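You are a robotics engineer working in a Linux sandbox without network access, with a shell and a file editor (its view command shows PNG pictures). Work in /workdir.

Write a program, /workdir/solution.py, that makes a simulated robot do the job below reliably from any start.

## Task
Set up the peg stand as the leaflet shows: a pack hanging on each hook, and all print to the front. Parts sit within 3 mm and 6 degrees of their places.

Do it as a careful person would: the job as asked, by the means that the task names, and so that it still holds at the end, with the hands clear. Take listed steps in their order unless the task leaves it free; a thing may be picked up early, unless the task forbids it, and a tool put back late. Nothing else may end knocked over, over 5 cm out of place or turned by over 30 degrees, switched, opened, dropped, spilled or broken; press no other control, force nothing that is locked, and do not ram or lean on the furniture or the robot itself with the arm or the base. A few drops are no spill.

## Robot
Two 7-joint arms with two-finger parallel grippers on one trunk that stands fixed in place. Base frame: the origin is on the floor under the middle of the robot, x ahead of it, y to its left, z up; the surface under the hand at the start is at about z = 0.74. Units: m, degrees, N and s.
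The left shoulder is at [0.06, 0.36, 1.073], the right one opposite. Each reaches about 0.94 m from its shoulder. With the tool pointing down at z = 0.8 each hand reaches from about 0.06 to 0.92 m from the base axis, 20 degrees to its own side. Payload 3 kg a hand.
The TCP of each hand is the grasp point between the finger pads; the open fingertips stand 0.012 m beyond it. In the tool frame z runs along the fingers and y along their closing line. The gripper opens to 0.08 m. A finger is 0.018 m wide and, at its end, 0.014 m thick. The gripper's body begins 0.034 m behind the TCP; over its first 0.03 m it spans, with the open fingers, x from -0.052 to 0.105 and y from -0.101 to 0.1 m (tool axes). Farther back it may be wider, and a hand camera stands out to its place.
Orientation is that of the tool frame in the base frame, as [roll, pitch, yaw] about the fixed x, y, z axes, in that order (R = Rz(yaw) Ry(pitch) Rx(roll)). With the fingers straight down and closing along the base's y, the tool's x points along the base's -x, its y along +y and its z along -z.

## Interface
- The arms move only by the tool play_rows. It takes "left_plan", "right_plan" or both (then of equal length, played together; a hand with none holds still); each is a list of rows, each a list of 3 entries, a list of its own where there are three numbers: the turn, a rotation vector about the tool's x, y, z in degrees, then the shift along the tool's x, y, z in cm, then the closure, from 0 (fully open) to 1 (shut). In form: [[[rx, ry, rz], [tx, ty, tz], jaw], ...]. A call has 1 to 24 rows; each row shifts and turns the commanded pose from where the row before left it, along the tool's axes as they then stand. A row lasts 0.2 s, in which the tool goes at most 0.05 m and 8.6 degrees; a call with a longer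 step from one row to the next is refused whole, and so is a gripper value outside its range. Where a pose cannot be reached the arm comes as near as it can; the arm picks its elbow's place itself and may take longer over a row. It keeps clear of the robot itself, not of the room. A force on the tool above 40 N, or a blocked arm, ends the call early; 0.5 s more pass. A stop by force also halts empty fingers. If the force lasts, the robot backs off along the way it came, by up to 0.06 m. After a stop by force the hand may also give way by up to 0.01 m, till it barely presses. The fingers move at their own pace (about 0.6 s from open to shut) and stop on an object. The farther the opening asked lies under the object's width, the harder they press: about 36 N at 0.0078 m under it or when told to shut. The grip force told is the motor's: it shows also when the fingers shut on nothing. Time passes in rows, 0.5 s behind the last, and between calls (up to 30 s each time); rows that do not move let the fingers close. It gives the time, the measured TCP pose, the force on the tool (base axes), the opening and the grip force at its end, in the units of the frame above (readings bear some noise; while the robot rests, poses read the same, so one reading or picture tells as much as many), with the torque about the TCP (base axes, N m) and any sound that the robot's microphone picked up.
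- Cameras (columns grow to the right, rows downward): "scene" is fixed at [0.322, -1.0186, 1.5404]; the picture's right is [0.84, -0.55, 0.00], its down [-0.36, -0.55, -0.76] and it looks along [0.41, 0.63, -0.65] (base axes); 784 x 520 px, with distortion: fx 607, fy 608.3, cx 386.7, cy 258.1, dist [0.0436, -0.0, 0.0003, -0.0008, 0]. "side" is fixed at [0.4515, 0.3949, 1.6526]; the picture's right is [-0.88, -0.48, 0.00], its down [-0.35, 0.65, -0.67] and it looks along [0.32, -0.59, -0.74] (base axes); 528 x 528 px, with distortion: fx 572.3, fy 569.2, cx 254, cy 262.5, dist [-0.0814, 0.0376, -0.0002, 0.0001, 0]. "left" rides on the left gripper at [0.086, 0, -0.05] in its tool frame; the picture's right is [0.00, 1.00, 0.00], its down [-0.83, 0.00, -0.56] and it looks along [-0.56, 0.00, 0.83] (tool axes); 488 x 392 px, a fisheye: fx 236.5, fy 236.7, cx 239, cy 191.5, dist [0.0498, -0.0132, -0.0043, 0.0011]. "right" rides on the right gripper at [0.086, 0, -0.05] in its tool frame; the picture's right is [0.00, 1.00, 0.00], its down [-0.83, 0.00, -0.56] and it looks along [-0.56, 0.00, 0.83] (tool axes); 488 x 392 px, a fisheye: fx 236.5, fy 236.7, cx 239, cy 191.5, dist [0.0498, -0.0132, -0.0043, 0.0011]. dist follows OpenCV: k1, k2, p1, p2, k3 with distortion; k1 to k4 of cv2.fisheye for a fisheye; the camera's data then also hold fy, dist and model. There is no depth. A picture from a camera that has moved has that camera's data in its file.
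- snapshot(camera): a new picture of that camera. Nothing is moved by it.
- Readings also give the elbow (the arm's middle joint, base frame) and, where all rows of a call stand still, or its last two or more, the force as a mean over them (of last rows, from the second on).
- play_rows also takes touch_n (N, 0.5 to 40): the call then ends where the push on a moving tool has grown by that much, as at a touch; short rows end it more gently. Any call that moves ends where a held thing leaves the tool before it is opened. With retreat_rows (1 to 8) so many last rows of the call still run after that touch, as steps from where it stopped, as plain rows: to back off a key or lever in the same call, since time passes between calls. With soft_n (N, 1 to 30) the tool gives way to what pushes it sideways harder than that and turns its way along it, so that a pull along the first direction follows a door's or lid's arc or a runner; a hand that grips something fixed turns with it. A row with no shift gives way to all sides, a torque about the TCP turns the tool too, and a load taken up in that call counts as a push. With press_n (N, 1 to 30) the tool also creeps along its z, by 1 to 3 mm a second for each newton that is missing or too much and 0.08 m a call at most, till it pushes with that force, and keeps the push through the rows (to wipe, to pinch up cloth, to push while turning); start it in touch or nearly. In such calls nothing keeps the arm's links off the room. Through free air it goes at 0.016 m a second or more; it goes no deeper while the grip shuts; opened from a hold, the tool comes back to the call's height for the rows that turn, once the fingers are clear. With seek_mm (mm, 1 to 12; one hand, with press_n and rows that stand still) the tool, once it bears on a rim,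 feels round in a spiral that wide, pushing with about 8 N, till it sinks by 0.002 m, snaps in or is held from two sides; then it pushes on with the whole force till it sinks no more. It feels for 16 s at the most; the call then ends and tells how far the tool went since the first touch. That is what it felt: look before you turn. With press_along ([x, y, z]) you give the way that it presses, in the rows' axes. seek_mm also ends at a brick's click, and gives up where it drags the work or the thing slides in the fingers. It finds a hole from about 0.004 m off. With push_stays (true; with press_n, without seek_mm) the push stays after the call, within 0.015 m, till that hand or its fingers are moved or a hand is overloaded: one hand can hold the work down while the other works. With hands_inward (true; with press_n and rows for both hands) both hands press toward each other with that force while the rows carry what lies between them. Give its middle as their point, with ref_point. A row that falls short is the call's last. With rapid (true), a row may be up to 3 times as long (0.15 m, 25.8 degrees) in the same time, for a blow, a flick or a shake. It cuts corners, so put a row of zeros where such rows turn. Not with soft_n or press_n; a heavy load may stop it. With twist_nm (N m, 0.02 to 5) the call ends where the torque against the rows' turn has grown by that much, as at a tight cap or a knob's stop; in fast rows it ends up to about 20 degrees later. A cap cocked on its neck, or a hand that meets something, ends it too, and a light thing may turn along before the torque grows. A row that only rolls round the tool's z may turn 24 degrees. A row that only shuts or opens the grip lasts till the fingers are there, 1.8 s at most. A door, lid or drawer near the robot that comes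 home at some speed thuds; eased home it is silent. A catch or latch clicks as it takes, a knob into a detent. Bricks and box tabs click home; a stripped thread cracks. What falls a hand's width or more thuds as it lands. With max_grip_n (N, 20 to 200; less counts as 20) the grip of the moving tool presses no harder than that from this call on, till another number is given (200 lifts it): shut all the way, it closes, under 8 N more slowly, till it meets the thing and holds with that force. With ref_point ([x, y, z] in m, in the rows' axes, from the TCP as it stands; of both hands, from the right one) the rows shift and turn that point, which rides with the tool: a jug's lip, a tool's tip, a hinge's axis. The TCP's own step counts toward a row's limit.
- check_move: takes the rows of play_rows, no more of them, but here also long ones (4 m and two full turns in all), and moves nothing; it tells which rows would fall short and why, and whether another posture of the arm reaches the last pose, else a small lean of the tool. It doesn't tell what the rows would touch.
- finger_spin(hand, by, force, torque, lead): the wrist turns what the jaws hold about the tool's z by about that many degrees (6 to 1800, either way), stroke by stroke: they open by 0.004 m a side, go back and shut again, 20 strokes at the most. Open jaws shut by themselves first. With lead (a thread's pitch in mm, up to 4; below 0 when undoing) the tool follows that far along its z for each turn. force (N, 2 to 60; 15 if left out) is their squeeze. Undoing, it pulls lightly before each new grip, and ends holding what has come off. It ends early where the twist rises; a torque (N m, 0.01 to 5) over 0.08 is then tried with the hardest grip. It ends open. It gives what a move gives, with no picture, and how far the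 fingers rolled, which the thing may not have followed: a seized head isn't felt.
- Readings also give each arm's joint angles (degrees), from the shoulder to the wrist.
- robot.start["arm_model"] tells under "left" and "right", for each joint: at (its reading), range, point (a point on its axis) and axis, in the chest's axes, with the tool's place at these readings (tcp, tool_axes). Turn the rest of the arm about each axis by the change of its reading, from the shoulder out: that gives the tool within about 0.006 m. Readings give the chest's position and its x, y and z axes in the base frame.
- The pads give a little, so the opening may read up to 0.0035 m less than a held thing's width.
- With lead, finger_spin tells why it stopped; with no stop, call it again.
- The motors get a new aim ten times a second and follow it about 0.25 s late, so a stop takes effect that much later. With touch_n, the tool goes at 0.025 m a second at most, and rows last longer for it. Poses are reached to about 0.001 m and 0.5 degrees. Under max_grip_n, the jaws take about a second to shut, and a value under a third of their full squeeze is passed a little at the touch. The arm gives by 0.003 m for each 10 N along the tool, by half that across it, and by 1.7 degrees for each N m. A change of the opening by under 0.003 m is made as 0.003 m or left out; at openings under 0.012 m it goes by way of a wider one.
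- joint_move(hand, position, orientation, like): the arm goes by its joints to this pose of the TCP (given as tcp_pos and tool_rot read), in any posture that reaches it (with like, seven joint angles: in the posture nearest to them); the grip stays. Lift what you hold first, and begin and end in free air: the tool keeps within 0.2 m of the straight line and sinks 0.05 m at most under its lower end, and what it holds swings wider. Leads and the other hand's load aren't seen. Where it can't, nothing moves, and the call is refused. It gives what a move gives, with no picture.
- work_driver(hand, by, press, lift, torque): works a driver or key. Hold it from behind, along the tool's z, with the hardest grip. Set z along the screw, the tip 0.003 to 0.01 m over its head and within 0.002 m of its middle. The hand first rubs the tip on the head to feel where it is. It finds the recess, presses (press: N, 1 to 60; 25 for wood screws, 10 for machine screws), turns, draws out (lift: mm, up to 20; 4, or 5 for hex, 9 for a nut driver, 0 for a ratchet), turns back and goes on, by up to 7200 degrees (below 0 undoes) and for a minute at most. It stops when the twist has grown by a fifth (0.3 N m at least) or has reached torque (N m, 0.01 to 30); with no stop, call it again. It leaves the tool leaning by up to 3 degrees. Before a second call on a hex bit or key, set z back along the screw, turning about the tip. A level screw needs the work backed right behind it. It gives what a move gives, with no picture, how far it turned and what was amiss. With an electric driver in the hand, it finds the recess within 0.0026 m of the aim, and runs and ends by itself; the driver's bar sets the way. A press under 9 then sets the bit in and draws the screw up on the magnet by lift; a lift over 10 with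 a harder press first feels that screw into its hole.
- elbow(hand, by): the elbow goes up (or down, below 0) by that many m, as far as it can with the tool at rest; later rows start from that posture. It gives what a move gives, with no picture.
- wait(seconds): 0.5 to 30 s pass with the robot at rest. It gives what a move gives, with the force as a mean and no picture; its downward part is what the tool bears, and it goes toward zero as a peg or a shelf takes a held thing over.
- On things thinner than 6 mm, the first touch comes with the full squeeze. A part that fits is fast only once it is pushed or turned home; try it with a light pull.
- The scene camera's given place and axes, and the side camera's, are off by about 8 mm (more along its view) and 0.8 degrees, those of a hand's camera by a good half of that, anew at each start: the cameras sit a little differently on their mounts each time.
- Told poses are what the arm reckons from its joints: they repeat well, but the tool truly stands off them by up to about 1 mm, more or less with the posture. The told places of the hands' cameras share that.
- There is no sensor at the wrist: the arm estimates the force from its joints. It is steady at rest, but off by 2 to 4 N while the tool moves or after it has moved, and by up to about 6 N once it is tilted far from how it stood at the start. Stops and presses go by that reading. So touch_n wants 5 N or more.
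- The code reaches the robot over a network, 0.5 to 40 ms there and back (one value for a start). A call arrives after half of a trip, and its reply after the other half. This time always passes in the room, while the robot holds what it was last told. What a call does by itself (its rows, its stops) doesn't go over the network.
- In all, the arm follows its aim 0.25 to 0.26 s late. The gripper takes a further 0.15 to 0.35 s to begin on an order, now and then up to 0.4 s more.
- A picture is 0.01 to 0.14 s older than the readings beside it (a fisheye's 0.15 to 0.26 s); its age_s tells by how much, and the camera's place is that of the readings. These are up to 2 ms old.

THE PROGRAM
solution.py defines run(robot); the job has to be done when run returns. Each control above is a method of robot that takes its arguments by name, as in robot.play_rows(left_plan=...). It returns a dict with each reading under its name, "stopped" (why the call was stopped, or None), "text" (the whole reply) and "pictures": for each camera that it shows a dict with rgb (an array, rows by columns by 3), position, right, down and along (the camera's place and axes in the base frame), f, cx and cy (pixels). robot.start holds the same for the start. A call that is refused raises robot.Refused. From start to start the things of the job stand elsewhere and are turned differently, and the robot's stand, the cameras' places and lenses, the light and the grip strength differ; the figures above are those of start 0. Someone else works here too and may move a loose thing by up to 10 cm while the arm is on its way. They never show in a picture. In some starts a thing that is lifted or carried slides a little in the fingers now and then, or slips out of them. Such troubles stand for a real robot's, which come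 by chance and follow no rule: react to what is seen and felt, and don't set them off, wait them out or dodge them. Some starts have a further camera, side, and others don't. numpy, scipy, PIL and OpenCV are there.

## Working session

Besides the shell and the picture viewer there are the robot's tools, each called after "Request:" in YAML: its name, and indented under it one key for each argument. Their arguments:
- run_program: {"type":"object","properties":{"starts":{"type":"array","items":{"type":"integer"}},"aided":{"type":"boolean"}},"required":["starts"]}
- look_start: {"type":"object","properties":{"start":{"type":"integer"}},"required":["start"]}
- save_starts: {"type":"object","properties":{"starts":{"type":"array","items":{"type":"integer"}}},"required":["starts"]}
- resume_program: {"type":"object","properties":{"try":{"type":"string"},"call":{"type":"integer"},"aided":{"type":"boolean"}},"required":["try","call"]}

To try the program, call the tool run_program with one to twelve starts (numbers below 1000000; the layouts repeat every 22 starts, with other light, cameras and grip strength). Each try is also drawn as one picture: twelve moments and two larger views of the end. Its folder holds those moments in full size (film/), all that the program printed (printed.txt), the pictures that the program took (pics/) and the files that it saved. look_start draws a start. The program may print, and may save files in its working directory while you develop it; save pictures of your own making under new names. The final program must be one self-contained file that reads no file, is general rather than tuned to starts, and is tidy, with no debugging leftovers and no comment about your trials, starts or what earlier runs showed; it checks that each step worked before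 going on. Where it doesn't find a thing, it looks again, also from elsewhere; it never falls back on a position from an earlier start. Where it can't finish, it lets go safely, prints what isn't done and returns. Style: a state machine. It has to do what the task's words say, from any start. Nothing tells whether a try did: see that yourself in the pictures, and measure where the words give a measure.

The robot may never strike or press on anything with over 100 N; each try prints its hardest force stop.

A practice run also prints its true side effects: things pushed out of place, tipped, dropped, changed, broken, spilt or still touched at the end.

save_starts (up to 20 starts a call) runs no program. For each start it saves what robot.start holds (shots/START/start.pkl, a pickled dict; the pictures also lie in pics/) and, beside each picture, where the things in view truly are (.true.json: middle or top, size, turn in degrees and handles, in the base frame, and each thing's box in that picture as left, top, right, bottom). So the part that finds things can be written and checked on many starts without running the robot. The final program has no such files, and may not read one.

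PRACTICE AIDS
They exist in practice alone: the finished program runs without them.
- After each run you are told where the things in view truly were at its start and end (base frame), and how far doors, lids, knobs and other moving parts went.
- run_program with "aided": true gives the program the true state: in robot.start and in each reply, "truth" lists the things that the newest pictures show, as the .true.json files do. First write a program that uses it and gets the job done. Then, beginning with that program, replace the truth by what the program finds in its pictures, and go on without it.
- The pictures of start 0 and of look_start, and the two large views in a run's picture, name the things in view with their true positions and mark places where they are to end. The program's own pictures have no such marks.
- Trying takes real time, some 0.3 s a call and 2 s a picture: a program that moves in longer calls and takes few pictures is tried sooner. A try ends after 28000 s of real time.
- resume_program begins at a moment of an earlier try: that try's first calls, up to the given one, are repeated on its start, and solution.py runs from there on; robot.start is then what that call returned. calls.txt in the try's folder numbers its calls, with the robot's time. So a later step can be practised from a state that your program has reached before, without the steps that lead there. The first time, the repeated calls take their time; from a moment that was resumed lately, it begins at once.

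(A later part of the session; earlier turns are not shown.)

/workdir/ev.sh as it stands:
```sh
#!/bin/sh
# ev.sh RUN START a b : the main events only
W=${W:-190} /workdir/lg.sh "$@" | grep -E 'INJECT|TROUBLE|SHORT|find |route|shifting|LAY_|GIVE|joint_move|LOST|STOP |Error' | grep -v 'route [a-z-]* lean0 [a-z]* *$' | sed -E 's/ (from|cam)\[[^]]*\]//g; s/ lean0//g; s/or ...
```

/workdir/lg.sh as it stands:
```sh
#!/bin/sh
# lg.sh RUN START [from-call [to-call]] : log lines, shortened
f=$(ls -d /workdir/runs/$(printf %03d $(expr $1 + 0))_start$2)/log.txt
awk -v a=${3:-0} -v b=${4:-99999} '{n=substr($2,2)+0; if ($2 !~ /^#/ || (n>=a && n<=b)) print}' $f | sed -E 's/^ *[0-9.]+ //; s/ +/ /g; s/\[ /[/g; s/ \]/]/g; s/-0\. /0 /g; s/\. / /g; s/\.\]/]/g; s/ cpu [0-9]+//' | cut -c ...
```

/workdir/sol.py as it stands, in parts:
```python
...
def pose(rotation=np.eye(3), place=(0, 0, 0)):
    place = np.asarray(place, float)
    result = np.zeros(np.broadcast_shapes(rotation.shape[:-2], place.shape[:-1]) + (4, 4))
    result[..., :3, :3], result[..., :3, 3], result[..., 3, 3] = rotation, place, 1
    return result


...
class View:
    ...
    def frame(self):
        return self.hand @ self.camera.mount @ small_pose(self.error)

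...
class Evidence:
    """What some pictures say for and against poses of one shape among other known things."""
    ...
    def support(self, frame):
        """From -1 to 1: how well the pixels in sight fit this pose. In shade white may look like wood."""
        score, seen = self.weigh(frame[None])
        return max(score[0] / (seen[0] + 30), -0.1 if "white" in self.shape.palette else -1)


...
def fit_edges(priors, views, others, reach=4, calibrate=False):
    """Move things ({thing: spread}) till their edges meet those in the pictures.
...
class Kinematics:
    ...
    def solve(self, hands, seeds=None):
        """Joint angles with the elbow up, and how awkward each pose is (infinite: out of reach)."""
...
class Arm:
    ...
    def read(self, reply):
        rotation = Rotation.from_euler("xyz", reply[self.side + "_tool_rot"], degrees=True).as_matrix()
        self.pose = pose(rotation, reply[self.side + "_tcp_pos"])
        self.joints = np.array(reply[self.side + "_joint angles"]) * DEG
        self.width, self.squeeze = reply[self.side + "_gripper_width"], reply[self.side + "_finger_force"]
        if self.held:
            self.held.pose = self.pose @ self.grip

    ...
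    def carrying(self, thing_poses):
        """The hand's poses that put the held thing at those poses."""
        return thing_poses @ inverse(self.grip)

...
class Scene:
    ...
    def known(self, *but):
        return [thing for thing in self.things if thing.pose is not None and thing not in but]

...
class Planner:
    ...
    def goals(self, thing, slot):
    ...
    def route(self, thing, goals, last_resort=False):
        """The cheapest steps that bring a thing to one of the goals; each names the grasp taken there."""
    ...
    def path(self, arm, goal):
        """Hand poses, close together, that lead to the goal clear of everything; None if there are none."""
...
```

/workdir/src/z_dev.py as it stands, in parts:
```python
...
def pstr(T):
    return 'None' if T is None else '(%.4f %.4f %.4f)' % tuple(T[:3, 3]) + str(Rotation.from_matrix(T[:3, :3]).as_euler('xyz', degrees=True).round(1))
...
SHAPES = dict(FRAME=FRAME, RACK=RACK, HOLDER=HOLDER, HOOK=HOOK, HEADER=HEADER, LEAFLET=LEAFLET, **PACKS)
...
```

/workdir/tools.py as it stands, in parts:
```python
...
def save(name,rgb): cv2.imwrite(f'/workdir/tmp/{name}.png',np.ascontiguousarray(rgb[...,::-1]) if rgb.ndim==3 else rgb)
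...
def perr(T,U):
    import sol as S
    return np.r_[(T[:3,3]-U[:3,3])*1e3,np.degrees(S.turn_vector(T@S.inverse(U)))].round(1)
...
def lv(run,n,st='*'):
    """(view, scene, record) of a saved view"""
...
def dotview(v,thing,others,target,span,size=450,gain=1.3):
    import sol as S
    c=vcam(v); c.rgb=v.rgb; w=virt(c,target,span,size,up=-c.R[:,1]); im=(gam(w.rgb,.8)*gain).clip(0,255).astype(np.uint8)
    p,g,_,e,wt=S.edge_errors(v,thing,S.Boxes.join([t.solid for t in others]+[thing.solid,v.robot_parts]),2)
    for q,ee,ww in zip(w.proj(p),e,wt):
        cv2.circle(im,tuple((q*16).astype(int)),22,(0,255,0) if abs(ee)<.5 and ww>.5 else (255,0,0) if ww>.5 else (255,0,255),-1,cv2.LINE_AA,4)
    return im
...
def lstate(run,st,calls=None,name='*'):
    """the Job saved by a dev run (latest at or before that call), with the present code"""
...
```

Request:
run_program:
  starts: [174,175,176,177,178,179,180,181,182,183,184,185]
  aided: true

```text
start 174: the program ran to its end; ended at 561 s after 387 calls; force stops 0; side effects: none; picture: runs/050_start174/film.png
truly, at the start (base frame, m): display hook middle [0.68, 0.215, 0.785], turned -90.0 degrees; pack of hair pins middle [0.741, -0.567, 0.793], turned 63.0 degrees; display hook middle [0.68, 0.15, 0.785], turned -90.0 degrees; pack of hair ties middle [0.759, -0.429, 0.793], turned -60.0 degrees; display hook middle [0.68, 0.085, 0.785], turned -90.0 degrees; pack of hair clips middle [0.579, -0.56, 0.793], turned 25.0 degrees; header board middle [0.845, 0.18, 0.781], turned -90.0 degrees; peg stand frame middle [0.76, -0.15, 0.848], turned -90.0 degrees
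truly, at the end (base frame, m): display hook middle [0.77, -0.065, 0.899], turned -90.0 degrees; pack of hair pins middle [0.765, -0.065, 0.839], turned -90.0 degrees; display hook middle [0.77, -0.151, 0.899], turned -90.0 degrees; pack of hair ties middle [0.765, -0.151, 0.839], turned -90.0 degrees; display hook middle [0.77, -0.235, 0.899], turned -90.0 degrees; pack of hair clips middle [0.765, -0.235, 0.839], turned -90.0 degrees; header board middle [0.802, -0.15, 0.975], turned -90.0 degrees
The stand is set up.

start 175: the program ran to its end; ended at 541 s after 374 calls; force stops 0; side effects: none; picture: runs/050_start175/film.png
truly, at the start (base frame, m): display hook middle [0.68, 0.115, 0.785], turned -90.0 degrees; pack of hair pins middle [0.597, -0.341, 0.793], turned 137.0 degrees; display hook middle [0.68, 0.05, 0.785], turned -90.0 degrees; pack of hair ties middle [0.704, -0.606, 0.793], turned 13.0 degrees; display hook middle [0.68, -0.015, 0.785], turned -90.0 degrees; pack of hair clips middle [0.649, -0.486, 0.793], turned 163.0 degrees; header board middle [0.845, 0.08, 0.781], turned -90.0 degrees; peg stand frame middle [0.76, -0.25, 0.848], turned -90.0 degrees
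truly, at the end (base frame, m): display hook middle [0.77, -0.165, 0.899], turned -90.0 degrees; pack of hair pins middle [0.764, -0.165, 0.839], turned -90.0 degrees; display hook middle [0.77, -0.25, 0.899], turned -90.0 degrees; pack of hair ties middle [0.765, -0.251, 0.839], turned -90.0 degrees; display hook middle [0.77, -0.335, 0.899], turned -90.0 degrees; pack of hair clips middle [0.766, -0.335, 0.839], turned -89.0 degrees; header board middle [0.8, -0.25, 0.975], turned -90.0 degrees
The stand is set up.

start 176: the program ran to its end; ended at 520 s after 350 calls; force stops 0; side effects: none; picture: runs/050_start176/film.png
truly, at the start (base frame, m): display hook middle [0.68, 0.065, 0.785], turned -90.0 degrees; pack of hair pins middle [0.715, -0.726, 0.793], turned 155.0 degrees; display hook middle [0.68, 0.0, 0.785], turned -90.0 degrees; pack of hair ties middle [0.612, -0.349, 0.793], turned 72.0 degrees; display hook middle [0.68, -0.065, 0.785], turned -90.0 degrees; pack of hair clips middle [0.688, -0.574, 0.793], turned 31.0 degrees; header board middle [0.845, 0.03, 0.781], turned -90.0 degrees; peg stand frame middle [0.76, -0.3, 0.848], turned -90.0 degrees
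truly, at the end (base frame, m): display hook middle [0.77, -0.215, 0.899], turned -90.0 degrees; pack of hair pins middle [0.765, -0.215, 0.839], turned -90.0 degrees; display hook middle [0.77, -0.301, 0.899], turned -90.0 degrees; pack of hair ties middle [0.765, -0.301, 0.839], turned -90.0 degrees; display hook middle [0.77, -0.385, 0.899], turned -90.0 degrees; pack of hair clips middle [0.764, -0.385, 0.839], turned -90.0 degrees; header board middle [0.8, -0.3, 0.975], turned -90.0 degrees
The stand is set up.

start 177: the program ran to its end; ended at 533 s after 368 calls; force stops 0; side effects: none; picture: runs/050_start177/film.png
truly, at the start (base frame, m): display hook middle [0.68, 0.215, 0.785], turned -90.0 degrees; pack of hair pins middle [0.662, -0.374, 0.793], turned 126.0 degrees; display hook middle [0.68, 0.15, 0.785], turned -90.0 degrees; pack of hair ties middle [0.639, -0.136, 0.793], turned -110.0 degrees; display hook middle [0.68, 0.085, 0.785], turned -90.0 degrees; pack of hair clips middle [0.812, -0.442, 0.793], turned 36.0 degrees; header board middle [0.845, 0.18, 0.781], turned -90.0 degrees; peg stand frame middle [0.76, -0.15, 0.848], turned -90.0 degrees
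truly, at the end (base frame, m): display hook middle [0.77, -0.065, 0.899], turned -90.0 degrees; pack of hair pins middle [0.765, -0.066, 0.839], turned -90.0 degrees; display hook middle [0.77, -0.15, 0.899], turned -90.0 degrees; pack of hair ties middle [0.766, -0.15, 0.839], turned -90.0 degrees; display hook middle [0.77, -0.235, 0.899], turned -90.0 degrees; pack of hair clips middle [0.765, -0.235, 0.839], turned -90.0 degrees; header board middle [0.8, -0.15, 0.975], turned -90.0 degrees
The stand is set up.

start 178: the program ran to its end; ended at 1376 s after 837 calls; force stops 0; side effects: none; picture: runs/050_start178/film.png
truly, at the start (base frame, m): display hook middle [0.68, 0.065, 0.785], turned -90.0 degrees; pack of hair pins middle [0.65, -0.561, 0.793], turned 9.0 degrees; display hook middle [0.68, 0.0, 0.785], turned -90.0 degrees; pack of hair ties middle [0.565, -0.737, 0.793], turned -123.0 degrees; display hook middle [0.68, -0.065, 0.785], turned -90.0 degrees; pack of hair clips middle [0.654, -0.625, 0.793], turned -23.0 degrees; header board middle [0.845, 0.03, 0.781], turned -90.0 degrees; peg stand frame middle [0.76, -0.3, 0.848], turned -90.0 degrees
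truly, at the end (base frame, m): display hook middle [0.77, -0.3, 0.899], turned -90.0 degrees; pack of hair pins middle [0.765, -0.215, 0.839], turned -90.0 degrees; display hook middle [0.77, -0.385, 0.899], turned -90.0 degrees; pack of hair ties middle [0.765, -0.299, 0.839], turned -90.0 degrees; display hook middle [0.77, -0.215, 0.899], turned -90.0 degrees; pack of hair clips middle [0.765, -0.385, 0.839], turned -90.0 degrees; header board middle [0.8, -0.3, 0.975], turned -90.0 degrees
PUT: the hook slipped out of the fingers
PUT: the hook slipped out of the fingers
PUT: the red pack slipped out of the fingers
PICK: the header is stuck
PICK: the fingers didn't get hold of the header
PICK: the header is stuck
PUT: the header slipped out of the fingers
PUT: the header slipped out of the fingers
HAND_OVER: the header has slid in the fingers
The stand is set up.

start 179: the program ran to its end; ended at 722 s after 486 calls; force stops 0; side effects: none; picture: runs/050_start179/film.png
truly, at the start (base frame, m): display hook middle [0.68, 0.115, 0.785], turned -90.0 degrees; pack of hair pins middle [0.646, -0.611, 0.793], turned 96.0 degrees; display hook middle [0.68, 0.05, 0.785], turned -90.0 degrees; pack of hair ties middle [0.71, -0.507, 0.793], turned -129.0 degrees; display hook middle [0.68, -0.015, 0.785], turned -90.0 degrees; pack of hair clips middle [0.587, -0.475, 0.793], turned -23.0 degrees; header board middle [0.845, 0.08, 0.781], turned -90.0 degrees; peg stand frame middle [0.76, -0.25, 0.848], turned -90.0 degrees
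truly, at the end (base frame, m): display hook middle [0.77, -0.165, 0.899], turned -90.0 degrees; pack of hair pins middle [0.765, -0.165, 0.839], turned -90.0 degrees; display hook middle [0.77, -0.25, 0.899], turned -90.0 degrees; pack of hair ties middle [0.766, -0.25, 0.839], turned -90.0 degrees; display hook middle [0.77, -0.335, 0.899], turned -90.0 degrees; pack of hair clips middle [0.765, -0.335, 0.839], turned -90.0 degrees; header board middle [0.8, -0.25, 0.975], turned -90.0 degrees
PUT: the left arm was stopped: stopped in row 11 (right hand): the held thing left the tool; the commanded pose is now the measured one
RECOVER: the blue pack slipped out of the fingers
PUT: the yellow pack slipped out of the fingers
The stand is set up.

start 180: the program ran to its end; ended at 1602 s after 900 calls; force stops 0; side effects: none; picture: runs/050_start180/film.png
truly, at the start (base frame, m): display hook middle [0.68, 0.065, 0.785], turned -90.0 degrees; pack of hair pins middle [0.669, -0.555, 0.793], turned 117.0 degrees; display hook middle [0.68, 0.0, 0.785], turned -90.0 degrees; pack of hair ties middle [0.807, -0.551, 0.793], turned 17.0 degrees; display hook middle [0.68, -0.065, 0.785], turned -90.0 degrees; pack of hair clips middle [0.637, -0.329, 0.793], turned -2.0 degrees; header board middle [0.845, 0.03, 0.781], turned -90.0 degrees; peg stand frame middle [0.76, -0.3, 0.848], turned -90.0 degrees
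truly, at the end (base frame, m): display hook middle [0.77, -0.299, 0.899], turned -90.0 degrees; pack of hair pins middle [0.765, -0.215, 0.839], turned -90.0 degrees; display hook middle [0.77, -0.215, 0.899], turned -90.0 degrees; pack of hair ties middle [0.765, -0.299, 0.839], turned -90.0 degrees; display hook middle [0.77, -0.385, 0.899], turned -90.0 degrees; pack of hair clips middle [0.766, -0.385, 0.839], turned -90.0 degrees; header board middle [0.8, -0.3, 0.975], turned -90.0 degrees
PUT: the hook slipped out of the fingers
PICK: the hook slipped out of the fingers
PUT: the hook slipped out of the fingers
PICK: the hook is not where it was
PICK: the hook is not where it was
PUT: the right arm can't get to where it is needed
PUT: the right arm can't get to where it is needed
PUT: the right arm can't get to where it is needed
PICK: the hook is not where it was
HAND_OVER: the hook slipped out of the fingers
PUT: the hook slipped out of the fingers
PICK: the yellow pack slipped out of the fingers
The stand is set up.

start 181: the program ran to its end; ended at 560 s after 371 calls; force stops 0; side effects: none; picture: runs/050_start181/film.png
truly, at the start (base frame, m): display hook middle [0.68, 0.115, 0.785], turned -90.0 degrees; pack of hair pins middle [0.731, -0.783, 0.793], turned -157.0 degrees; display hook middle [0.68, 0.05, 0.785], turned -90.0 degrees; pack of hair ties middle [0.6, -0.489, 0.793], turned -150.0 degrees; display hook middle [0.68, -0.015, 0.785], turned -90.0 degrees; pack of hair clips middle [0.77, -0.531, 0.793], turned 116.0 degrees; header board middle [0.845, 0.08, 0.781], turned -90.0 degrees; peg stand frame middle [0.76, -0.25, 0.848], turned -90.0 degrees
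truly, at the end (base frame, m): display hook middle [0.77, -0.164, 0.899], turned -90.0 degrees; pack of hair pins middle [0.764, -0.164, 0.839], turned -90.0 degrees; display hook middle [0.77, -0.25, 0.899], turned -90.0 degrees; pack of hair ties middle [0.765, -0.25, 0.839], turned -90.0 degrees; display hook middle [0.77, -0.334, 0.899], turned -90.0 degrees; pack of hair clips middle [0.765, -0.335, 0.839], turned -90.0 degrees; header board middle [0.8, -0.25, 0.975], turned -90.0 degrees
The stand is set up.

start 182: the program ran to its end; ended at 562 s after 382 calls; force stops 0; side effects: none; picture: runs/050_start182/film.png
truly, at the start (base frame, m): display hook middle [0.68, 0.115, 0.785], turned -90.0 degrees; pack of hair pins middle [0.787, -0.565, 0.793], turned -45.0 degrees; display hook middle [0.68, 0.05, 0.785], turned -90.0 degrees; pack of hair ties middle [0.773, -0.684, 0.793], turned -175.0 degrees; display hook middle [0.68, -0.015, 0.785], turned -90.0 degrees; pack of hair clips middle [0.611, -0.417, 0.793], turned -54.0 degrees; header board middle [0.845, 0.08, 0.781], turned -90.0 degrees; peg stand frame middle [0.76, -0.25, 0.848], turned -90.0 degrees
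truly, at the end (base frame, m): display hook middle [0.77, -0.165, 0.899], turned -90.0 degrees; pack of hair pins middle [0.765, -0.165, 0.839], turned -89.0 degrees; display hook middle [0.77, -0.25, 0.899], turned -90.0 degrees; pack of hair ties middle [0.765, -0.251, 0.839], turned -90.0 degrees; display hook middle [0.77, -0.334, 0.899], turned -90.0 degrees; pack of hair clips middle [0.765, -0.335, 0.839], turned -90.0 degrees; header board middle [0.8, -0.25, 0.975], turned -90.0 degrees
The stand is set up.

start 183: the program ran to its end; ended at 531 s after 374 calls; force stops 0; side effects: none; picture: runs/050_start183/film.png
truly, at the start (base frame, m): display hook middle [0.68, 0.115, 0.785], turned -90.0 degrees; pack of hair pins middle [0.817, -0.567, 0.793], turned -58.0 degrees; display hook middle [0.68, 0.05, 0.785], turned -90.0 degrees; pack of hair ties middle [0.692, -0.638, 0.793], turned -70.0 degrees; display hook middle [0.68, -0.015, 0.785], turned -90.0 degrees; pack of hair clips middle [0.719, -0.525, 0.793], turned -113.0 degrees; header board middle [0.845, 0.08, 0.781], turned -90.0 degrees; peg stand frame middle [0.76, -0.25, 0.848], turned -90.0 degrees
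truly, at the end (base frame, m): display hook middle [0.77, -0.165, 0.899], turned -90.0 degrees; pack of hair pins middle [0.766, -0.165, 0.839], turned -89.0 degrees; display hook middle [0.77, -0.25, 0.899], turned -90.0 degrees; pack of hair ties middle [0.765, -0.25, 0.839], turned -90.0 degrees; display hook middle [0.77, -0.335, 0.899], turned -90.0 degrees; pack of hair clips middle [0.765, -0.335, 0.839], turned -90.0 degrees; header board middle [0.8, -0.25, 0.975], turned -90.0 degrees
The stand is set up.

start 184: the program ran to its end; ended at 631 s after 441 calls; force stops 0; side effects: none; picture: runs/050_start184/film.png
truly, at the start (base frame, m): display hook middle [0.68, 0.215, 0.785], turned -90.0 degrees; pack of hair pins middle [0.804, -0.52, 0.793], turned -131.0 degrees; display hook middle [0.68, 0.15, 0.785], turned -90.0 degrees; pack of hair ties middle [0.616, -0.091, 0.793], turned -146.0 degrees; display hook middle [0.68, 0.085, 0.785], turned -90.0 degrees; pack of hair clips middle [0.881, -0.31, 0.793], turned 105.0 degrees; header board middle [0.845, 0.18, 0.781], turned -90.0 degrees; peg stand frame middle [0.76, -0.15, 0.848], turned -90.0 degrees
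truly, at the end (base frame, m): display hook middle [0.77, -0.065, 0.899], turned -90.0 degrees; pack of hair pins middle [0.765, -0.065, 0.839], turned -90.0 degrees; display hook middle [0.77, -0.15, 0.899], turned -90.0 degrees; pack of hair ties middle [0.765, -0.149, 0.839], turned -89.0 degrees; display hook middle [0.77, -0.235, 0.899], turned -90.0 degrees; pack of hair clips middle [0.765, -0.234, 0.839], turned -90.0 degrees; header board middle [0.8, -0.15, 0.975], turned -90.0 degrees
HAND_OVER: the header slipped out of the fingers
The stand is set up.

start 185: the program ran to its end; ended at 680 s after 448 calls; force stops 0; side effects: none; picture: runs/050_start185/film.png
truly, at the start (base frame, m): display hook middle [0.68, 0.115, 0.785], turned -90.0 degrees; pack of hair pins middle [0.726, -0.688, 0.793], turned 149.0 degrees; display hook middle [0.68, 0.05, 0.785], turned -90.0 degrees; pack of hair ties middle [0.726, -0.481, 0.793], turned 107.0 degrees; display hook middle [0.68, -0.015, 0.785], turned -90.0 degrees; pack of hair clips middle [0.651, -0.611, 0.793], turned -151.0 degrees; header board middle [0.845, 0.08, 0.781], turned -90.0 degrees; peg stand frame middle [0.76, -0.25, 0.848], turned -90.0 degrees
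truly, at the end (base frame, m): display hook middle [0.77, -0.165, 0.899], turned -90.0 degrees; pack of hair pins middle [0.765, -0.165, 0.839], turned -90.0 degrees; display hook middle [0.77, -0.25, 0.899], turned -90.0 degrees; pack of hair ties middle [0.766, -0.25, 0.839], turned -90.0 degrees; display hook middle [0.77, -0.335, 0.899], turned -90.0 degrees; pack of hair clips middle [0.764, -0.335, 0.839], turned -90.0 degrees; header board middle [0.8, -0.25, 0.975], turned -90.0 degrees
PUT: the header slipped out of the fingers
The stand is set up.
```

```bash
cd /workdir; for s in 174 178 180 184; do grep -o 'mem [0-9-]*' runs/050_start$s/log.txt | tail -1; done; W=175 ./ev.sh 050 180 27 | sed -E 's/\[[0-9, ]+\] \[/[/' | head -62
```

```text
mem 265
mem 284
mem 266
mem 265
#77 route o R x[0 -7 20] | bar R 
#96 STOP R  5 (right hand): the held thing L the tool F [-2.0, 2.1, 0.8] ['heard: thud']
#97 LOST hook (0.799 -0.301 0.951)[0.2 0 -0.2]
#97 TROUBLE the hook slipped out of the fingers
#107 find hook [1.85, 1.85, 1.84] (0.792 -0.352 0.762)[90.1 0 3.4] ERR [-0.6 0.6 -1.2] yaw 94.4 tilt 90.1/90
#107 route NONE
#107 shifting [] None
#107 shifting ['red pack', 'blue pack', 'yellow pack', 'hook'] ('right', '(0.753 -0.333 0.768)[180 15 180]', 'w 1', 'z[-37 6 -22]')
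#107 shifting ['red pack', 'blue pack', 'yellow pack'] ('right', '(0.737 -0.334 0.769)[180 26 180]', 'w 2', 'z[-54 7 -21]')
#107 shifting ['blue pack', 'yellow pack'] ('right', '(0.737 -0.334 0.769)[180 26 180]', 'w 2', 'z[-54 7 -21]')
#107 shifting ['yellow pack'] ('right', '(0.737 -0.334 0.769)[180 26 180]', 'w 2', 'z[-54 7 -21]')
#107 shifting [] None
#107 shifting: clearing ('yellow pack', 'right', 'y[5 0 82]')
#122 LAY_ASIDE ('yellow pack', None) mem 266
#126 LOST yellow pack (0.623 0.221 0.741)[0.2 0 -136.8]
#137 find yellow pack [1.78, 1.78, 1.77] (0.622 0.221 0.740)[0 0 -136.8] ERR [0.3 0.2 0.4] yaw 0.2 tilt 0.1/0
#137 route NONE
#137 shifting [] ('right', '(0.737 -0.334 0.769)[180 26 180]', 'w 2', 'z[-54 7 -21]')
#155 LAY_ASIDE ('hook', 1) mem 266
#160 LOST hook (0.630 -0.705 0.751)[89.9 -0.3 47.4]
#170 find hook [1.74, 1.74, 1.09] (0.628 -0.711 0.750)[90.3 0.5 44.1] ERR [-0.6 0.8 0.3] yaw -86.9 tilt 90.3/90
#170 route o R x[0 2 22] | bar R 
#187 STOP R  11 (right hand): the held thing L the tool F [0.4, -0.3, -2.4] []
#188 LOST hook (0.712 0.065 0.830)[0.6 -0.3 -0.9]
#188 TROUBLE the hook slipped out of the fingers
#198 find hook [1.59, 0.89, 0.84] (0.709 0.062 0.790)[-0.1 -0.2 0.9] ERR [-0.3 -1.3 0.7] yaw 0.9 tilt 0.2/1
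#198 route o R x[0 0 19] | bar R 
#246 route o R x[0 13 -1] | table (0.625 -0.712 0.749)[90 0 -30] R x[0 9 22] | rack R x[0 7
#263 route table (0.625 -0.712 0.749)[90 0 -30] R x[0 9 22] | rack R x[0 7 20] | bar R 
#273 route o R x[0 9 22] | rack R x[0 7 20] | bar R 
#288 route rack R x[0 7 20] | bar R 
#289 STOP R  13 (right hand): the held thing L the tool F [-0.1, -1.7, -0.5] ['heard: thud']
#290 LOST hook (0.611 -0.444 0.871)[68.1 -37.1 29.8]
#290 TROUBLE the hook slipped out of the fingers
#299 find hook [1.79, 1.79, 1.26] (0.767 -0.473 0.749)[-90.1 0 89.7] ERR [0.4 0.6 -0.1] yaw 86.7 tilt 90.1/90
#299 route NONE
#299 shifting [] None
#299 shifting ['red pack', 'blue pack', 'hook', 'hook'] ('right', '(0.771 -0.478 0.763)[-180 26 -105]', 'w 51', 'z[-5 -14 -4]')
#299 shifting ['red pack', 'blue pack', 'hook'] ('right', '(0.771 -0.478 0.763)[-180 26 -105]', 'w 51', 'z[-5 -14 -4]')
#299 shifting ['red pack', 'blue pack'] ('right', '(0.771 -0.478 0.763)[-180 26 -105]', 'w 51', 'z[-5 -14 -4]')
#299 shifting ['blue pack'] ('right', '(0.771 -0.478 0.763)[-180 26 -105]', 'w 51', 'z[-5 -14 -4]')
#299 shifting [] None
#299 shifting: clearing ('blue pack', 'right', 'y[4 0 82]')
#314 LAY_ASIDE ('blue pack', None) mem 266
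#319 LOST blue pack (0.599 -0.754 0.766)[-0.3 -0.1 -72.7]
#328 find blue pack [1.79, 1.79, 1.79] (0.599 -0.754 0.740)[-0.1 0.2 -72.8] ERR [0.6 0.9 0.1] yaw 0.2 tilt 0.2/0
#328 route NONE
#328 shifting [] ('right', '(0.771 -0.478 0.763)[-180 26 -105]', 'w 51', 'z[-5 -14 -4]')
#343 LAY_ASIDE ('hook', 0) mem 266
#350 LOST hook (0.598 0.102 0.750)[-90.3 -0.1 43.9]
#360 find hook [1.45] (0.597 0.100 0.750)[-90.1 0.1 44.1] ERR [-0.4 -0.7 0.6] yaw 86.1 tilt 90.1/90
#360 route o R x[0 -13 -11] | table (0.593 -0.075 0.749)[-90 0 90] R x[0 -6 22] | bar R 
#377 route table (0.593 -0.075 0.749)[-90 0 90] R x[0 -6 22] | bar R 
#392 route o R x[0 -6 22] | bar R 
#403 LOST hook (0.587 -0.075 0.749)[-89.7 -0.1 90.5]
#403 TROUBLE the hook is not where it was
#414 find hook [1.6, 1.6, 1.59] (0.593 -0.076 0.750)[-90.1 0.2 89.4] ERR [-1.2 -0.1 0.5] yaw 86.4 tilt 90.1/90
#414 route o R x[0 -6 22] | bar R 
#423 LOST hook (0.595 -0.075 0.751)[-90.1 0.1 89.6]
#423 TROUBLE the hook is not where it was
#434 find hook [1.57, 1.56, 0.86] (0.593 -0.076 0.750)[-89.9 0.1 89.2] ERR [-1.4 -0.2 0.2] yaw 86.2 tilt 89.9/90
#434 route o R x[0 -9 22] | rack R x[0 -6 22] | bar R 
```

```bash
cd /workdir && W=150 ./lg.sh 050 180 392 404; W=175 ./ev.sh 050 180 435 720 | sed -E 's/\[[0-9, ]+\] \[/[/' | head -40
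```

```text
#392 follow hook [89, 90] True [1.63] moved [0.4 0.5 0 0.1 0.2 -0.3] ERR [-0.2 0.6 0.4] yaw 86.7 tilt 89.9/90
#392 CHOOSE ('hook', 0) mem 266
#392 PLAN ('hook', 0) mem 266
#392 route origin lean0 right x[0 -6 22] from[0 -50 87] cam[0 9 5] | bar lean0 right 
#392 PICK ('hook', 0) mem 266
#399 follow hook [91] True [1.41, 1.39] moved [-6.8 0.1 -1 -0.2 0.3 0.8] ERR [-6.5 0.8 -0.6] yaw 87.5 tilt 89.7/90
#403 follow hook [92, 91] False [0.4, 0.36] moved [0 0 0 0 0 0] ERR [-6.5 0.8 -0.6] yaw 87.5 tilt 89.7/90
#403 LOST hook (0.5872 -0.0753 0.7495)[-89.7 -0.1 90.5]
#403 TROUBLE the hook is not where it was
#403 RECOVER ('hook', 0) mem 266
#403 CHOOSE ('hook', 0) mem 266
#403 SEARCH ('hook', 0) mem 266
#452 route rack R x[0 -6 22] | bar R 
#452 TROUBLE the R arm can't get to where it is needed
#457 route rack R x[0 -6 22] | bar R 
#458 TROUBLE the R arm can't get to where it is needed
#463 route table (0.595 0.088 0.749)[-90 0 180] L x[0 -9 22] | rack R x[0 7 20] | bar R 
#464 TROUBLE the R arm can't get to where it is needed
#464 LAY_ASIDE ('hook', 0) mem 266
#467 LOST hook (0.592 -0.080 0.750)[-91.3 -0.2 90.2]
#479 find hook [1.7, 1.7, 1.68] (0.591 -0.078 0.750)[-90.2 0.1 89.9] ERR [-1.6 0.3 0.5] yaw 86.9 tilt 90.2/90
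#479 route o R x[0 -6 22] | bar R 
#490 LOST hook (0.582 -0.078 0.749)[-90.1 -0.1 90.5]
#490 TROUBLE the hook is not where it was
#501 find hook [1.58, 1.58, 1.05] (0.591 -0.079 0.750)[-90.1 0.2 90] ERR [-1.3 -0.1 0.4] yaw 87.0 tilt 90.1/90
#501 route o L x[0 -13 -11] | HO (0.615 0.025 0.864)[-45 0 180] R x[0 4 21] | bar R
#504 joint_move R [-21 -30 0 144 0 66 -21] -> [-20.6, -30.0, -0.6, 144.1, 0.0, 65.8, -21.1] None
#519 route HO (0.615 0.025 0.864)[-45 0 180] R x[0 4 21] | bar R 
#520 STOP L  13 (left hand): the held thing L the tool F [-3.3, -1.7, -0.4] []
#521 LOST hook (0.610 0.010 0.855)[-48 3.6 168]
#521 TROUBLE the hook slipped out of the fingers
#530 find hook [1.65, 0.97, 0.94] (0.585 -0.133 0.750)[90 0.1 -178.1] ERR [-0.3 -0.9 0.2] yaw -86.1 tilt 90.0/90
#530 route o L x[0 11 22] | rack R x[0 -6 22] | bar R 
#546 route rack R x[0 -6 22] | bar R 
#547 STOP L  5 (left hand): the held thing L the tool F [-3.5, -2.4, -0.6] []
#548 LOST hook (0.587 -0.127 0.872)[90.6 4.7 175.6]
#548 TROUBLE the hook slipped out of the fingers
#558 find hook [1.8, 1.8, 1.8] (0.568 -0.102 0.747)[68.9 89.8 -111.1] ERR [-0.7 0.1 0.6] yaw 68.9 tilt 89.9/90
#558 route o R y[-9 0 17] | rack R x[0 -6 22] | bar R 
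#574 route rack R x[0 -6 22] | bar R 
#604 route o R x[0 -6 22] | bar R 
#651 route o R y[-5 0 82] | prong R 
#693 route o R y[-5 0 82] | prong R 
```

```bash
cd /workdir && cat > tmp/t3.py <<'EOF'
import sys; sys.path.insert(0,'/workdir')
from tools import *
m,job=lstate(50,180,452,'plan'); th,slot=job.task; p=job.planner; arm=th.carrier
r=p.route(th,p.goals(th,slot)); goal=arm.carrying(r[0].site.way[-1])
print('joints',np.degrees(arm.joints).round(), 'end',np.degrees(arm.kinematics.solve(goal[None])[0]).round(), 'solve start', [np.round(x,2) for x in (np.degrees(arm.kinematics.solve(arm.pose[None])[0]),arm.kinematics.solve(arm.pose[None])[1])])
print(m.pstr(arm.pose), m.pstr(goal), 'other', m.pstr(arm.other.pose)); print(np.degrees(arm.kinematics.limits).T)
from collections import Counter; C=Counter()
kg=p.keeps_gap; so=p.stays_over_table; sv=arm.kinematics.solve
def k(g,w,f): x=kg(g,w,f); C['gap',w,bool(x)]+=1; return x
def s(a,h): x=so(a,h); C['table',bool(x)]+=1; return x
def v(h,seeds=None):
    x=sv(h,seeds)
    if seeds is not None:
        C['ik',bool(np.isfinite(x[1]).all())]+=1
        if C['ik',False]==1: print(np.degrees(x[0][~np.isfinite(x[1])][:6]).round(), np.nonzero(~np.isfinite(x[1]))[0])
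    return x
p.keeps_gap=k; p.stays_over_table=s; arm.kinematics.solve=v
print(p.path(arm,goal) is not None, C)
EOF
python tmp/t3.py 2>&1 | cut -c1-250; grep -n "^def " tools.py | cut -c1-150
```

```text
   0.0 #0    route rack lean0 right x[ 0 -6 22] from[  0 -50  87] cam[0 9 5] | bar lean0 right 
joints [-83. -75. 112. 133. -32. -31. -72.] end [[  20.   45.    4.   89.   54.   43. -108.]] solve start [array([[  41.7,   31. ,  -10.6,  123.2, -128.4,   26.6,  -21.4]]), array([0.7])]
(0.5707 -0.0777 0.8000)[-179.4  -50.    -0.9] (0.7098 -0.0078 0.8544)[179.8  39.9 -90.3] other (0.4188 0.3294 1.0992)[-180.     0.2 -179.8]
[[-164.  -99. -164.    6. -164.  -33. -209.]
 [ 164.   99.  164.  174.  164.  179.  119.]]
[[-83. -75. 112. 133. -32. -31. -72.]
 [-83. -73. 111. 134. -33. -31. -74.]
 [-82. -70. 110. 135. -34. -30. -76.]
 [-82. -67. 109. 136. -34. -29. -78.]
 [-79. -71. 107. 139. -19. -33. -81.]
 [-77. -84. 106. 138. -10. -33. -69.]] [ 0  1  2  3  7  8  9 10 11 12 13 14 15 16 17 18]
False Counter({('gap', 0.018, True): 107, ('table', False): 72, ('gap', 0.018, False): 54, ('table', True): 35, ('ik', False): 35})
3:def start(n): return pickle.load(open(f'/workdir/shots/{n}/start.pkl','rb'))
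4:def truth(n):
12:def save(name,rgb): cv2.imwrite(f'/workdir/tmp/{name}.png',np.ascontiguousarray(rgb[...,::-1]) if rgb.ndim==3 else rgb)
13:def grid(ims,cols):
23:def shot(run,name,st='*'): return pickle.load(open(sorted(glob.glob(f'/workdir/runs/{run:03d}_start{st}/'))[0]+name+'.pkl','rb'))
24:def virt(c,target,span,size=600,up=(0,0,1)):
34:def gam(im,g=0.7): return (255*(im/255.)**g).astype(np.uint8)
35:def draw_boxes(im,v,B,col=(0,255,0)):
46:def true_things(tr):
57:def all_truth(run,st,names):
62:def mkview(s,cam):
65:def vcam(view):
68:def show(view,things,target=None,span=.2,size=400,g=.7):
73:def perr(T,U):
79:def rundir(run,st='*'): return sorted(glob.glob(f'/workdir/runs/{run:03d}_start{st}/'))[0]
80:def lv(run,n,st='*'):
97:def tshow(v,d,target,span=.09,size=450,g=1.0,lines=True):
104:def dotview(v,thing,others,target,span,size=450,gain=1.3):
111:def tthing(d,name,near=None):
117:def lstate(run,st,calls=None,name='*'):
128:def pv(run,st,name,cal,w=0.036):
```

```bash
cd /workdir && cat > tmp/t4.py <<'EOF'
import sys; sys.path.insert(0,'/workdir')
from tools import *
import io, zlib
m,job=lstate(50,180,452,'plan')
class U(pickle.Unpickler):
    def persistent_load(s,k): return None if k in('robot','big') else m.__dict__[k[6:]] if k.startswith('class:') else m.SHAPES[k]
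    def find_class(s,mod,name): return m.__dict__[name] if name in m.__dict__ and not mod.startswith(('numpy','builtins','collections','scipy')) else super().find_class(mod,name)
rows=[]
for f in sorted(glob.glob('runs/04[2-9]_*/state_*_plan.bin')+glob.glob('runs/05*/state_*_plan.bin')):
    try: job,_=U(io.BytesIO(zlib.decompress(open(f,'rb').read()))).load()
    except Exception as e: continue
    th=job.task.thing
    if th.carrier:
        a=th.carrier; j,s=a.kinematics.solve(a.pose[None]); rows.append((abs(np.degrees(j[0,4])),np.degrees(j[0,5]),abs(np.degrees(a.joints[2])),f))
R=np.array([r[:3] for r in rows]); print(len(R))
for lo,hi in ((0,40),(40,60),(60,80),(80,100),(100,115),(115,130),(130,180)):
    k=(R[:,0]>=lo)&(R[:,0]<hi); print(lo,hi,k.sum(),'twisted',(R[k,2]>40).sum(),'very',(R[k,2]>70).sum())
for r in rows:
    if r[2]>40: print(np.round(r[:3]),r[3][5:])
EOF
python tmp/t4.py 2>&1 | tail -32; sed -n 80,110p tools.py | cut -c1-190
```

```text
[ 34.  35. 142.] 042_start148/state_0546_plan.bin
[ 6. 85. 53.] 042_start149/state_0358_plan.bin
[137.  28.  46.] 044_start136/state_0491_plan.bin
[ 13.  53. 139.] 045_start154/state_0248_plan.bin
[ 13.  53. 139.] 045_start154/state_0254_plan.bin
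[ 13.  53. 139.] 045_start154/state_0258_plan.bin
[82. 37. 48.] 045_start154/state_0651_plan.bin
[ 5. 20. 55.] 045_start156/state_0368_plan.bin
[13. 25. 45.] 045_start157/state_0333_plan.bin
[ 47.  36. 122.] 045_start157/state_0537_plan.bin
[ 2. 31. 42.] 045_start157/state_0603_plan.bin
[ 2. 31. 44.] 045_start157/state_0630_plan.bin
[ 2. 30. 43.] 045_start157/state_0657_plan.bin
[50. 70. 47.] 045_start157/state_0679_plan.bin
[ 0. 66. 49.] 045_start159/state_0686_plan.bin
[32. 42. 60.] 045_start159/state_0839_plan.bin
[39. 65. 41.] 045_start159/state_0881_plan.bin
[ 9. 62. 44.] 045_start159/state_0931_plan.bin
[ 49.  34. 128.] 045_start160/state_0601_plan.bin
[ 59.  54. 139.] 045_start160/state_0654_plan.bin
[ 7. 25. 48.] 045_start163/state_0213_plan.bin
[58. 54. 45.] 045_start165/state_0579_plan.bin
[ 2. 61. 44.] 047_start170/state_0384_plan.bin
[ 38.  45. 131.] 048_start166/state_0679_plan.bin
[34. 35. 44.] 050_start177/state_0329_plan.bin
[50. 56. 75.] 050_start178/state_0767_plan.bin
[128.  27. 112.] 050_start180/state_0452_plan.bin
[128.  27. 112.] 050_start180/state_0457_plan.bin
[128.  27. 112.] 050_start180/state_0463_plan.bin
[ 48.  36. 124.] 050_start181/state_0331_plan.bin
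[ 6. 24. 42.] 050_start183/state_0264_plan.bin
[ 49.  35. 119.] 050_start183/state_0328_plan.bin
def lv(run,n,st='*'):
    """(view, scene, record) of a saved view"""
    import sol as S, math
    d=pickle.load(open(rundir(run,st)+'v%03d.pkl'%n,'rb'))
    key=(run,st,d['side'])
    if key not in _cams:
        c=S.Camera.__new__(S.Camera); c.focal,c.centre,c.bend,c.told_mount,c.wood=d['focal'],d['centre'],d['bend'],d['told'],d['wood']
        c.size=d['rgb'].shape[1::-1]; c.rays=c._rays(); c.usable=(c.rays[...,2]>math.cos(60*S.DEG))&((c.rays@c.told_mount[2,:3])>0.26)
        c.mount_information=np.diag(np.array([4e-3,4e-3,7e-3]+[0.6*S.DEG]*3)**-2); _cams[key]=c
    c=_cams[key]; c.mount_error=d['mount_error']
    v=S.View(c,d['rgb'],d['hand'],S.Boxes(*d['parts'])); v.rgb=d['rgb']; v.n=n
    sc=S.Scene()
    for t,p in zip(sc.things,d['poses']): t.pose=p
    if d['margins'] is not None:
        t=sc.table=S.Table.__new__(S.Table); t.margins=d['margins']/200.
        t.grid=np.stack(np.meshgrid([S.TABLE_Z],np.arange(0.2,1.4,t.CELL),np.arange(-1.2,0.8,t.CELL),indexing="ij"),-1)[...,[1,2,0]]
    return v,sc,d
def tshow(v,d,target,span=.09,size=450,g=1.0,lines=True):
    """close view with the true things (upright assumed) drawn"""
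    c=vcam(v); c.rgb=v.rgb; w=virt(c,target,span,size,up=-c.R[:,1]); im=gam(w.rgb,g).copy()
    if lines:
        for n,s,T in true_things(d['truth']):
            if np.linalg.norm(T[:3,3]-target)<0.25 and n!='leaflet': draw_boxes(im,w,s.solid.at(T))
    return im
def dotview(v,thing,others,target,span,size=450,gain=1.3):
    import sol as S
    c=vcam(v); c.rgb=v.rgb; w=virt(c,target,span,size,up=-c.R[:,1]); im=(gam(w.rgb,.8)*gain).clip(0,255).astype(np.uint8)
    p,g,_,e,wt=S.edge_errors(v,thing,S.Boxes.join([t.solid for t in others]+[thing.solid,v.robot_parts]),2)
    for q,ee,ww in zip(w.proj(p),e,wt):
        cv2.circle(im,tuple((q*16).astype(int)),22,(0,255,0) if abs(ee)<.5 and ww>.5 else (255,0,0) if ww>.5 else (255,0,255),-1,cv2.LINE_AA,4)
    return im
```

```bash
cd /workdir && cat > tmp/t5.py <<'EOF'
import sys; sys.path.insert(0,'/workdir')
from tools import *
import sol as S
v,sc,d=lv(50,91,180); v2,sc2,d2=lv(50,92,180)
h=[t for t in sc.hooks if t.pose is not None and t.pose[2,3]<0.76][0]; P0=h.pose.copy(); tgt=h.middle-[0,0.01,0]
ims=[dotview(v,h,sc.known(h),tgt,.09,400)]
print('cam',v.frame[:3,3]-h.middle)
for reach in (4,2):
    h.pose=P0; met=S.fit_edges({h:S.STILL},[v],sc.known(),reach); print(reach,met[h],perr(h.pose,P0), S.Evidence(h.shape,[v],sc.known(h),sc.table).support(h.pose))
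    if reach==4: ims.append(dotview(v,h,sc.known(h),tgt,.09,400))
h.pose=P0; print('support before',S.Evidence(h.shape,[v],sc.known(h),sc.table).support(P0))
ims.append(dotview(v2,h,sc.known(h),tgt,.09,400))
save('a',np.hstack(ims))
EOF
python tmp/t5.py; grep -n "^def edge_errors" -A105 src/c_vision.py
```

```text
cam [-0.16  0.   -0.01]
4 0.7880080816313977 [-7.1  0.  -1.  -0.   0.2  0.7] 0.477813784861064
2 0.8209144874855324 [-6.2  0.  -1.  -0.1  0.2  0.6] 0.523776384166555
support before 0.6842687311954616
294:def edge_errors(view, thing, solids, reach):
295-    """For a thing's edge points in sight: place, pixels per metre of shift and of thickening, error, weight."""
296-    shape, eye, axes = thing.shape, view.frame[:3, 3], thing.pose[:3, :3]
297-    points, ways = transform(thing.pose, shape.edge_points), shape.edge_ways @ axes.T
298-    radial = unit(np.cross(ways, points - eye)) * shape.edge_radii[:, None]
299-    points, outwards = points + radial, shape.edge_outwards @ axes.T + unit(radial)
300-    pixels = view.project(points)
301-    chord = view.project(points + ways * shape.spacing) - pixels
302-    density = np.minimum(length(chord) / 3, 1)
303-    keep = view.camera.usable[view.camera.index(pixels)] & (np.diff(np.cumsum(density) // 1, prepend=0) > 0)
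304-    keep &= (pixels > 8).all(1) & (pixels < np.subtract(view.camera.size, 8)).all(1)
305-    keep[keep] = solids.entry(eye, points[keep] - eye) > 0.9995
306-    points, pixels, normals = points[keep], pixels[keep], unit(chord[keep])[:, ::-1] * [1, -1]
307-    if not len(points):
308-        return points, points, *np.zeros((3, 0))
309-    error, strength = nearest_edges(view.image, pixels, normals, reach)
310-    gains = np.stack([((view.project(points + 1e-6 * axis) - pixels) * normals).sum(1) / 1e-6 for axis in (X, Y, Z)], 1)
311-    return points, gains, (gains * outwards[keep]).sum(1), error, ramp(strength, 3, 15)
312-
313-
314-def fit_edges(priors, views, others, reach=4, calibrate=False):
315-    """Move things ({thing: spread}) till their edges meet those in the pictures.
316-
317-    Each of several pictures may be a little off its told place, and its blur may thicken or
318-    thin a thing. With calibrate the camera's mount is fitted too. Returns for each thing the
319-    share of its edge points that were met.
320-    """
321-    things, camera = list(priors), views[0].camera
322-    first_view = 6 * len(things) + 6
323-    wobble = np.repeat([0.5 * MM, 0.06 * DEG], 3) * (1 if len(views) > 1 else 1e-3)
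324-    spreads = list(priors.values()) + [np.eye(6) * 1e-7] + [np.diag(wobble)] * len(views)
325-    sightings = list(itertools.product(enumerate(views), enumerate(things)))
326-    spreads.append(np.eye(len(sightings)) * 0.3 * MM)
327-    stiffness = block_diag(*(np.linalg.inv(spread @ spread.T) for spread in spreads))
328-    mount = slice(first_view - 6, first_view)
329-    if calibrate:
330-        stiffness[mount, mount] = camera.mount_information
331-    travelled = np.zeros(len(stiffness))
332-    for view in views:
333-        view.error = np.zeros(6)
334-    for radius in [r for r in (8, 8, 6, 6, 4, 4, 3, 2) if r <= reach] + [2, 1.5, 1.5]:
335-        solids = Boxes.join(thing.solid for thing in things + [o for o in others if o not in priors])
336-        rows = []
337-        for k, ((v, view), (t, thing)) in enumerate(sightings):
338-            in_the_way = Boxes.join([solids, view.robot_parts])
339-            points, gains, thickening, error, weight = edge_errors(view, thing, in_the_way, radius)
340-            jacobian = np.zeros((len(points), len(stiffness)))
341-            jacobian[:, 6 * t:6 * t + 6] = np.hstack([gains, np.cross(points - thing.middle, gains)])
342-            jacobian[:, k - len(sightings)] = thickening
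343-            eye, axes = view.frame[:3, 3], view.frame[:3, :3]
344-            own = slice(first_view + 6 * v, first_view + 6 * v + 6)
345-            jacobian[:, own] = jacobian[:, mount] = -np.hstack([gains @ axes, np.cross(points - eye, gains) @ axes])
346-            rows.append((jacobian, error, weight, np.full(len(points), t)))
347-        jacobian, error, weight, owner = map(np.concatenate, zip(*rows))
348-        step = np.zeros(len(stiffness))
349-        for _ in range(6):
350-            weighted = jacobian.T * weight / (1 + ((error - jacobian @ step) / (radius / 4)) ** 2) / 0.6 ** 2
351-            normal = weighted @ jacobian + stiffness
352-            step = np.linalg.solve(normal, weighted @ error - stiffness @ travelled)
353-        travelled[:-len(sightings)] += step[:-len(sightings)]
354-        for t, thing in enumerate(things):
355-            thing.pose = nudged(thing.pose, step[6 * t:6 * t + 6], thing.middle)
356-        camera.mount_error = camera.mount_error + step[mount]
357-        for v, view in enumerate(views):
358-            view.error = view.error + step[first_view + 6 * v:first_view + 6 * v + 6]
359-    if calibrate:
360-        camera.mount_information = np.linalg.inv(np.linalg.inv(normal)[mount, mount])
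361-    met = weight * (abs(error - jacobian @ step) < 0.8)
362-    return {thing: met[owner == t].sum() / ((owner == t).sum() + 5) for t, thing in enumerate(things)}
363-
364-
365-class Table:
366-    """The outline of the table top: the hull of the largest patch of wood seen at its height."""
367-
368-    CELL = 0.005
369-
370-    def __init__(self, views):
371-        self.grid = np.stack(np.meshgrid([TABLE_Z], np.arange(0.2, 1.4, self.CELL), np.arange(-1.2, 0.8, self.CELL),
372-                                         indexing="ij"), -1)[..., [1, 2, 0]]
373-        votes, sighted = np.zeros((2,) + self.grid.shape[1:3])
374-        for view in views:
375-            row, column = view.camera.index(view.project(self.grid[0]))
376-            visible = view.free_depth(Boxes.join([]))[0][row, column] > 5
377-            votes += visible * view.share("wood")[row, column]
378-            sighted += visible
379-        wood = ndimage.binary_opening(votes > 0.45 * sighted + 0.1, iterations=3)
380-        labels, _ = ndimage.label(wood)
381-        patch = labels == 1 + np.bincount(labels.ravel(), minlength=2)[1:].argmax()
382-        inside = np.zeros(wood.shape, np.uint8)
383-        if patch.any():
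384-            cv2.fillConvexPoly(inside, cv2.convexHull(np.argwhere(patch)[:, ::-1].astype(np.int32)), 1)
385-        self.margins = ndimage.distance_transform_edt(np.pad(inside, 1))[1:-1, 1:-1] * self.CELL
386-
387-    def margin(self, points):
388-        """How far inside the outline points lie; zero outside."""
389-        cells = np.rint((points[..., :2] - self.grid[0, 0, 0, :2]) / self.CELL)
390-        cells = np.clip(cells, 0, np.subtract(self.margins.shape, 1)).astype(int)
391-        return self.margins[cells[..., 0], cells[..., 1]]
392-
393-    def fills(self, view):
394-        """The pixels whose rays end on the table."""
395-        rays, eye = view.camera.rays @ view.frame[:3, :3].T, view.frame[:3, 3]
396-        return self.margin(eye + rays * (eye[2] - TABLE_Z) / np.maximum(-rays[..., 2:], 1e-3)) > 0.01
397-
398-    def layers(self, heights):
399-        """A grid of points at these heights over the table."""
```

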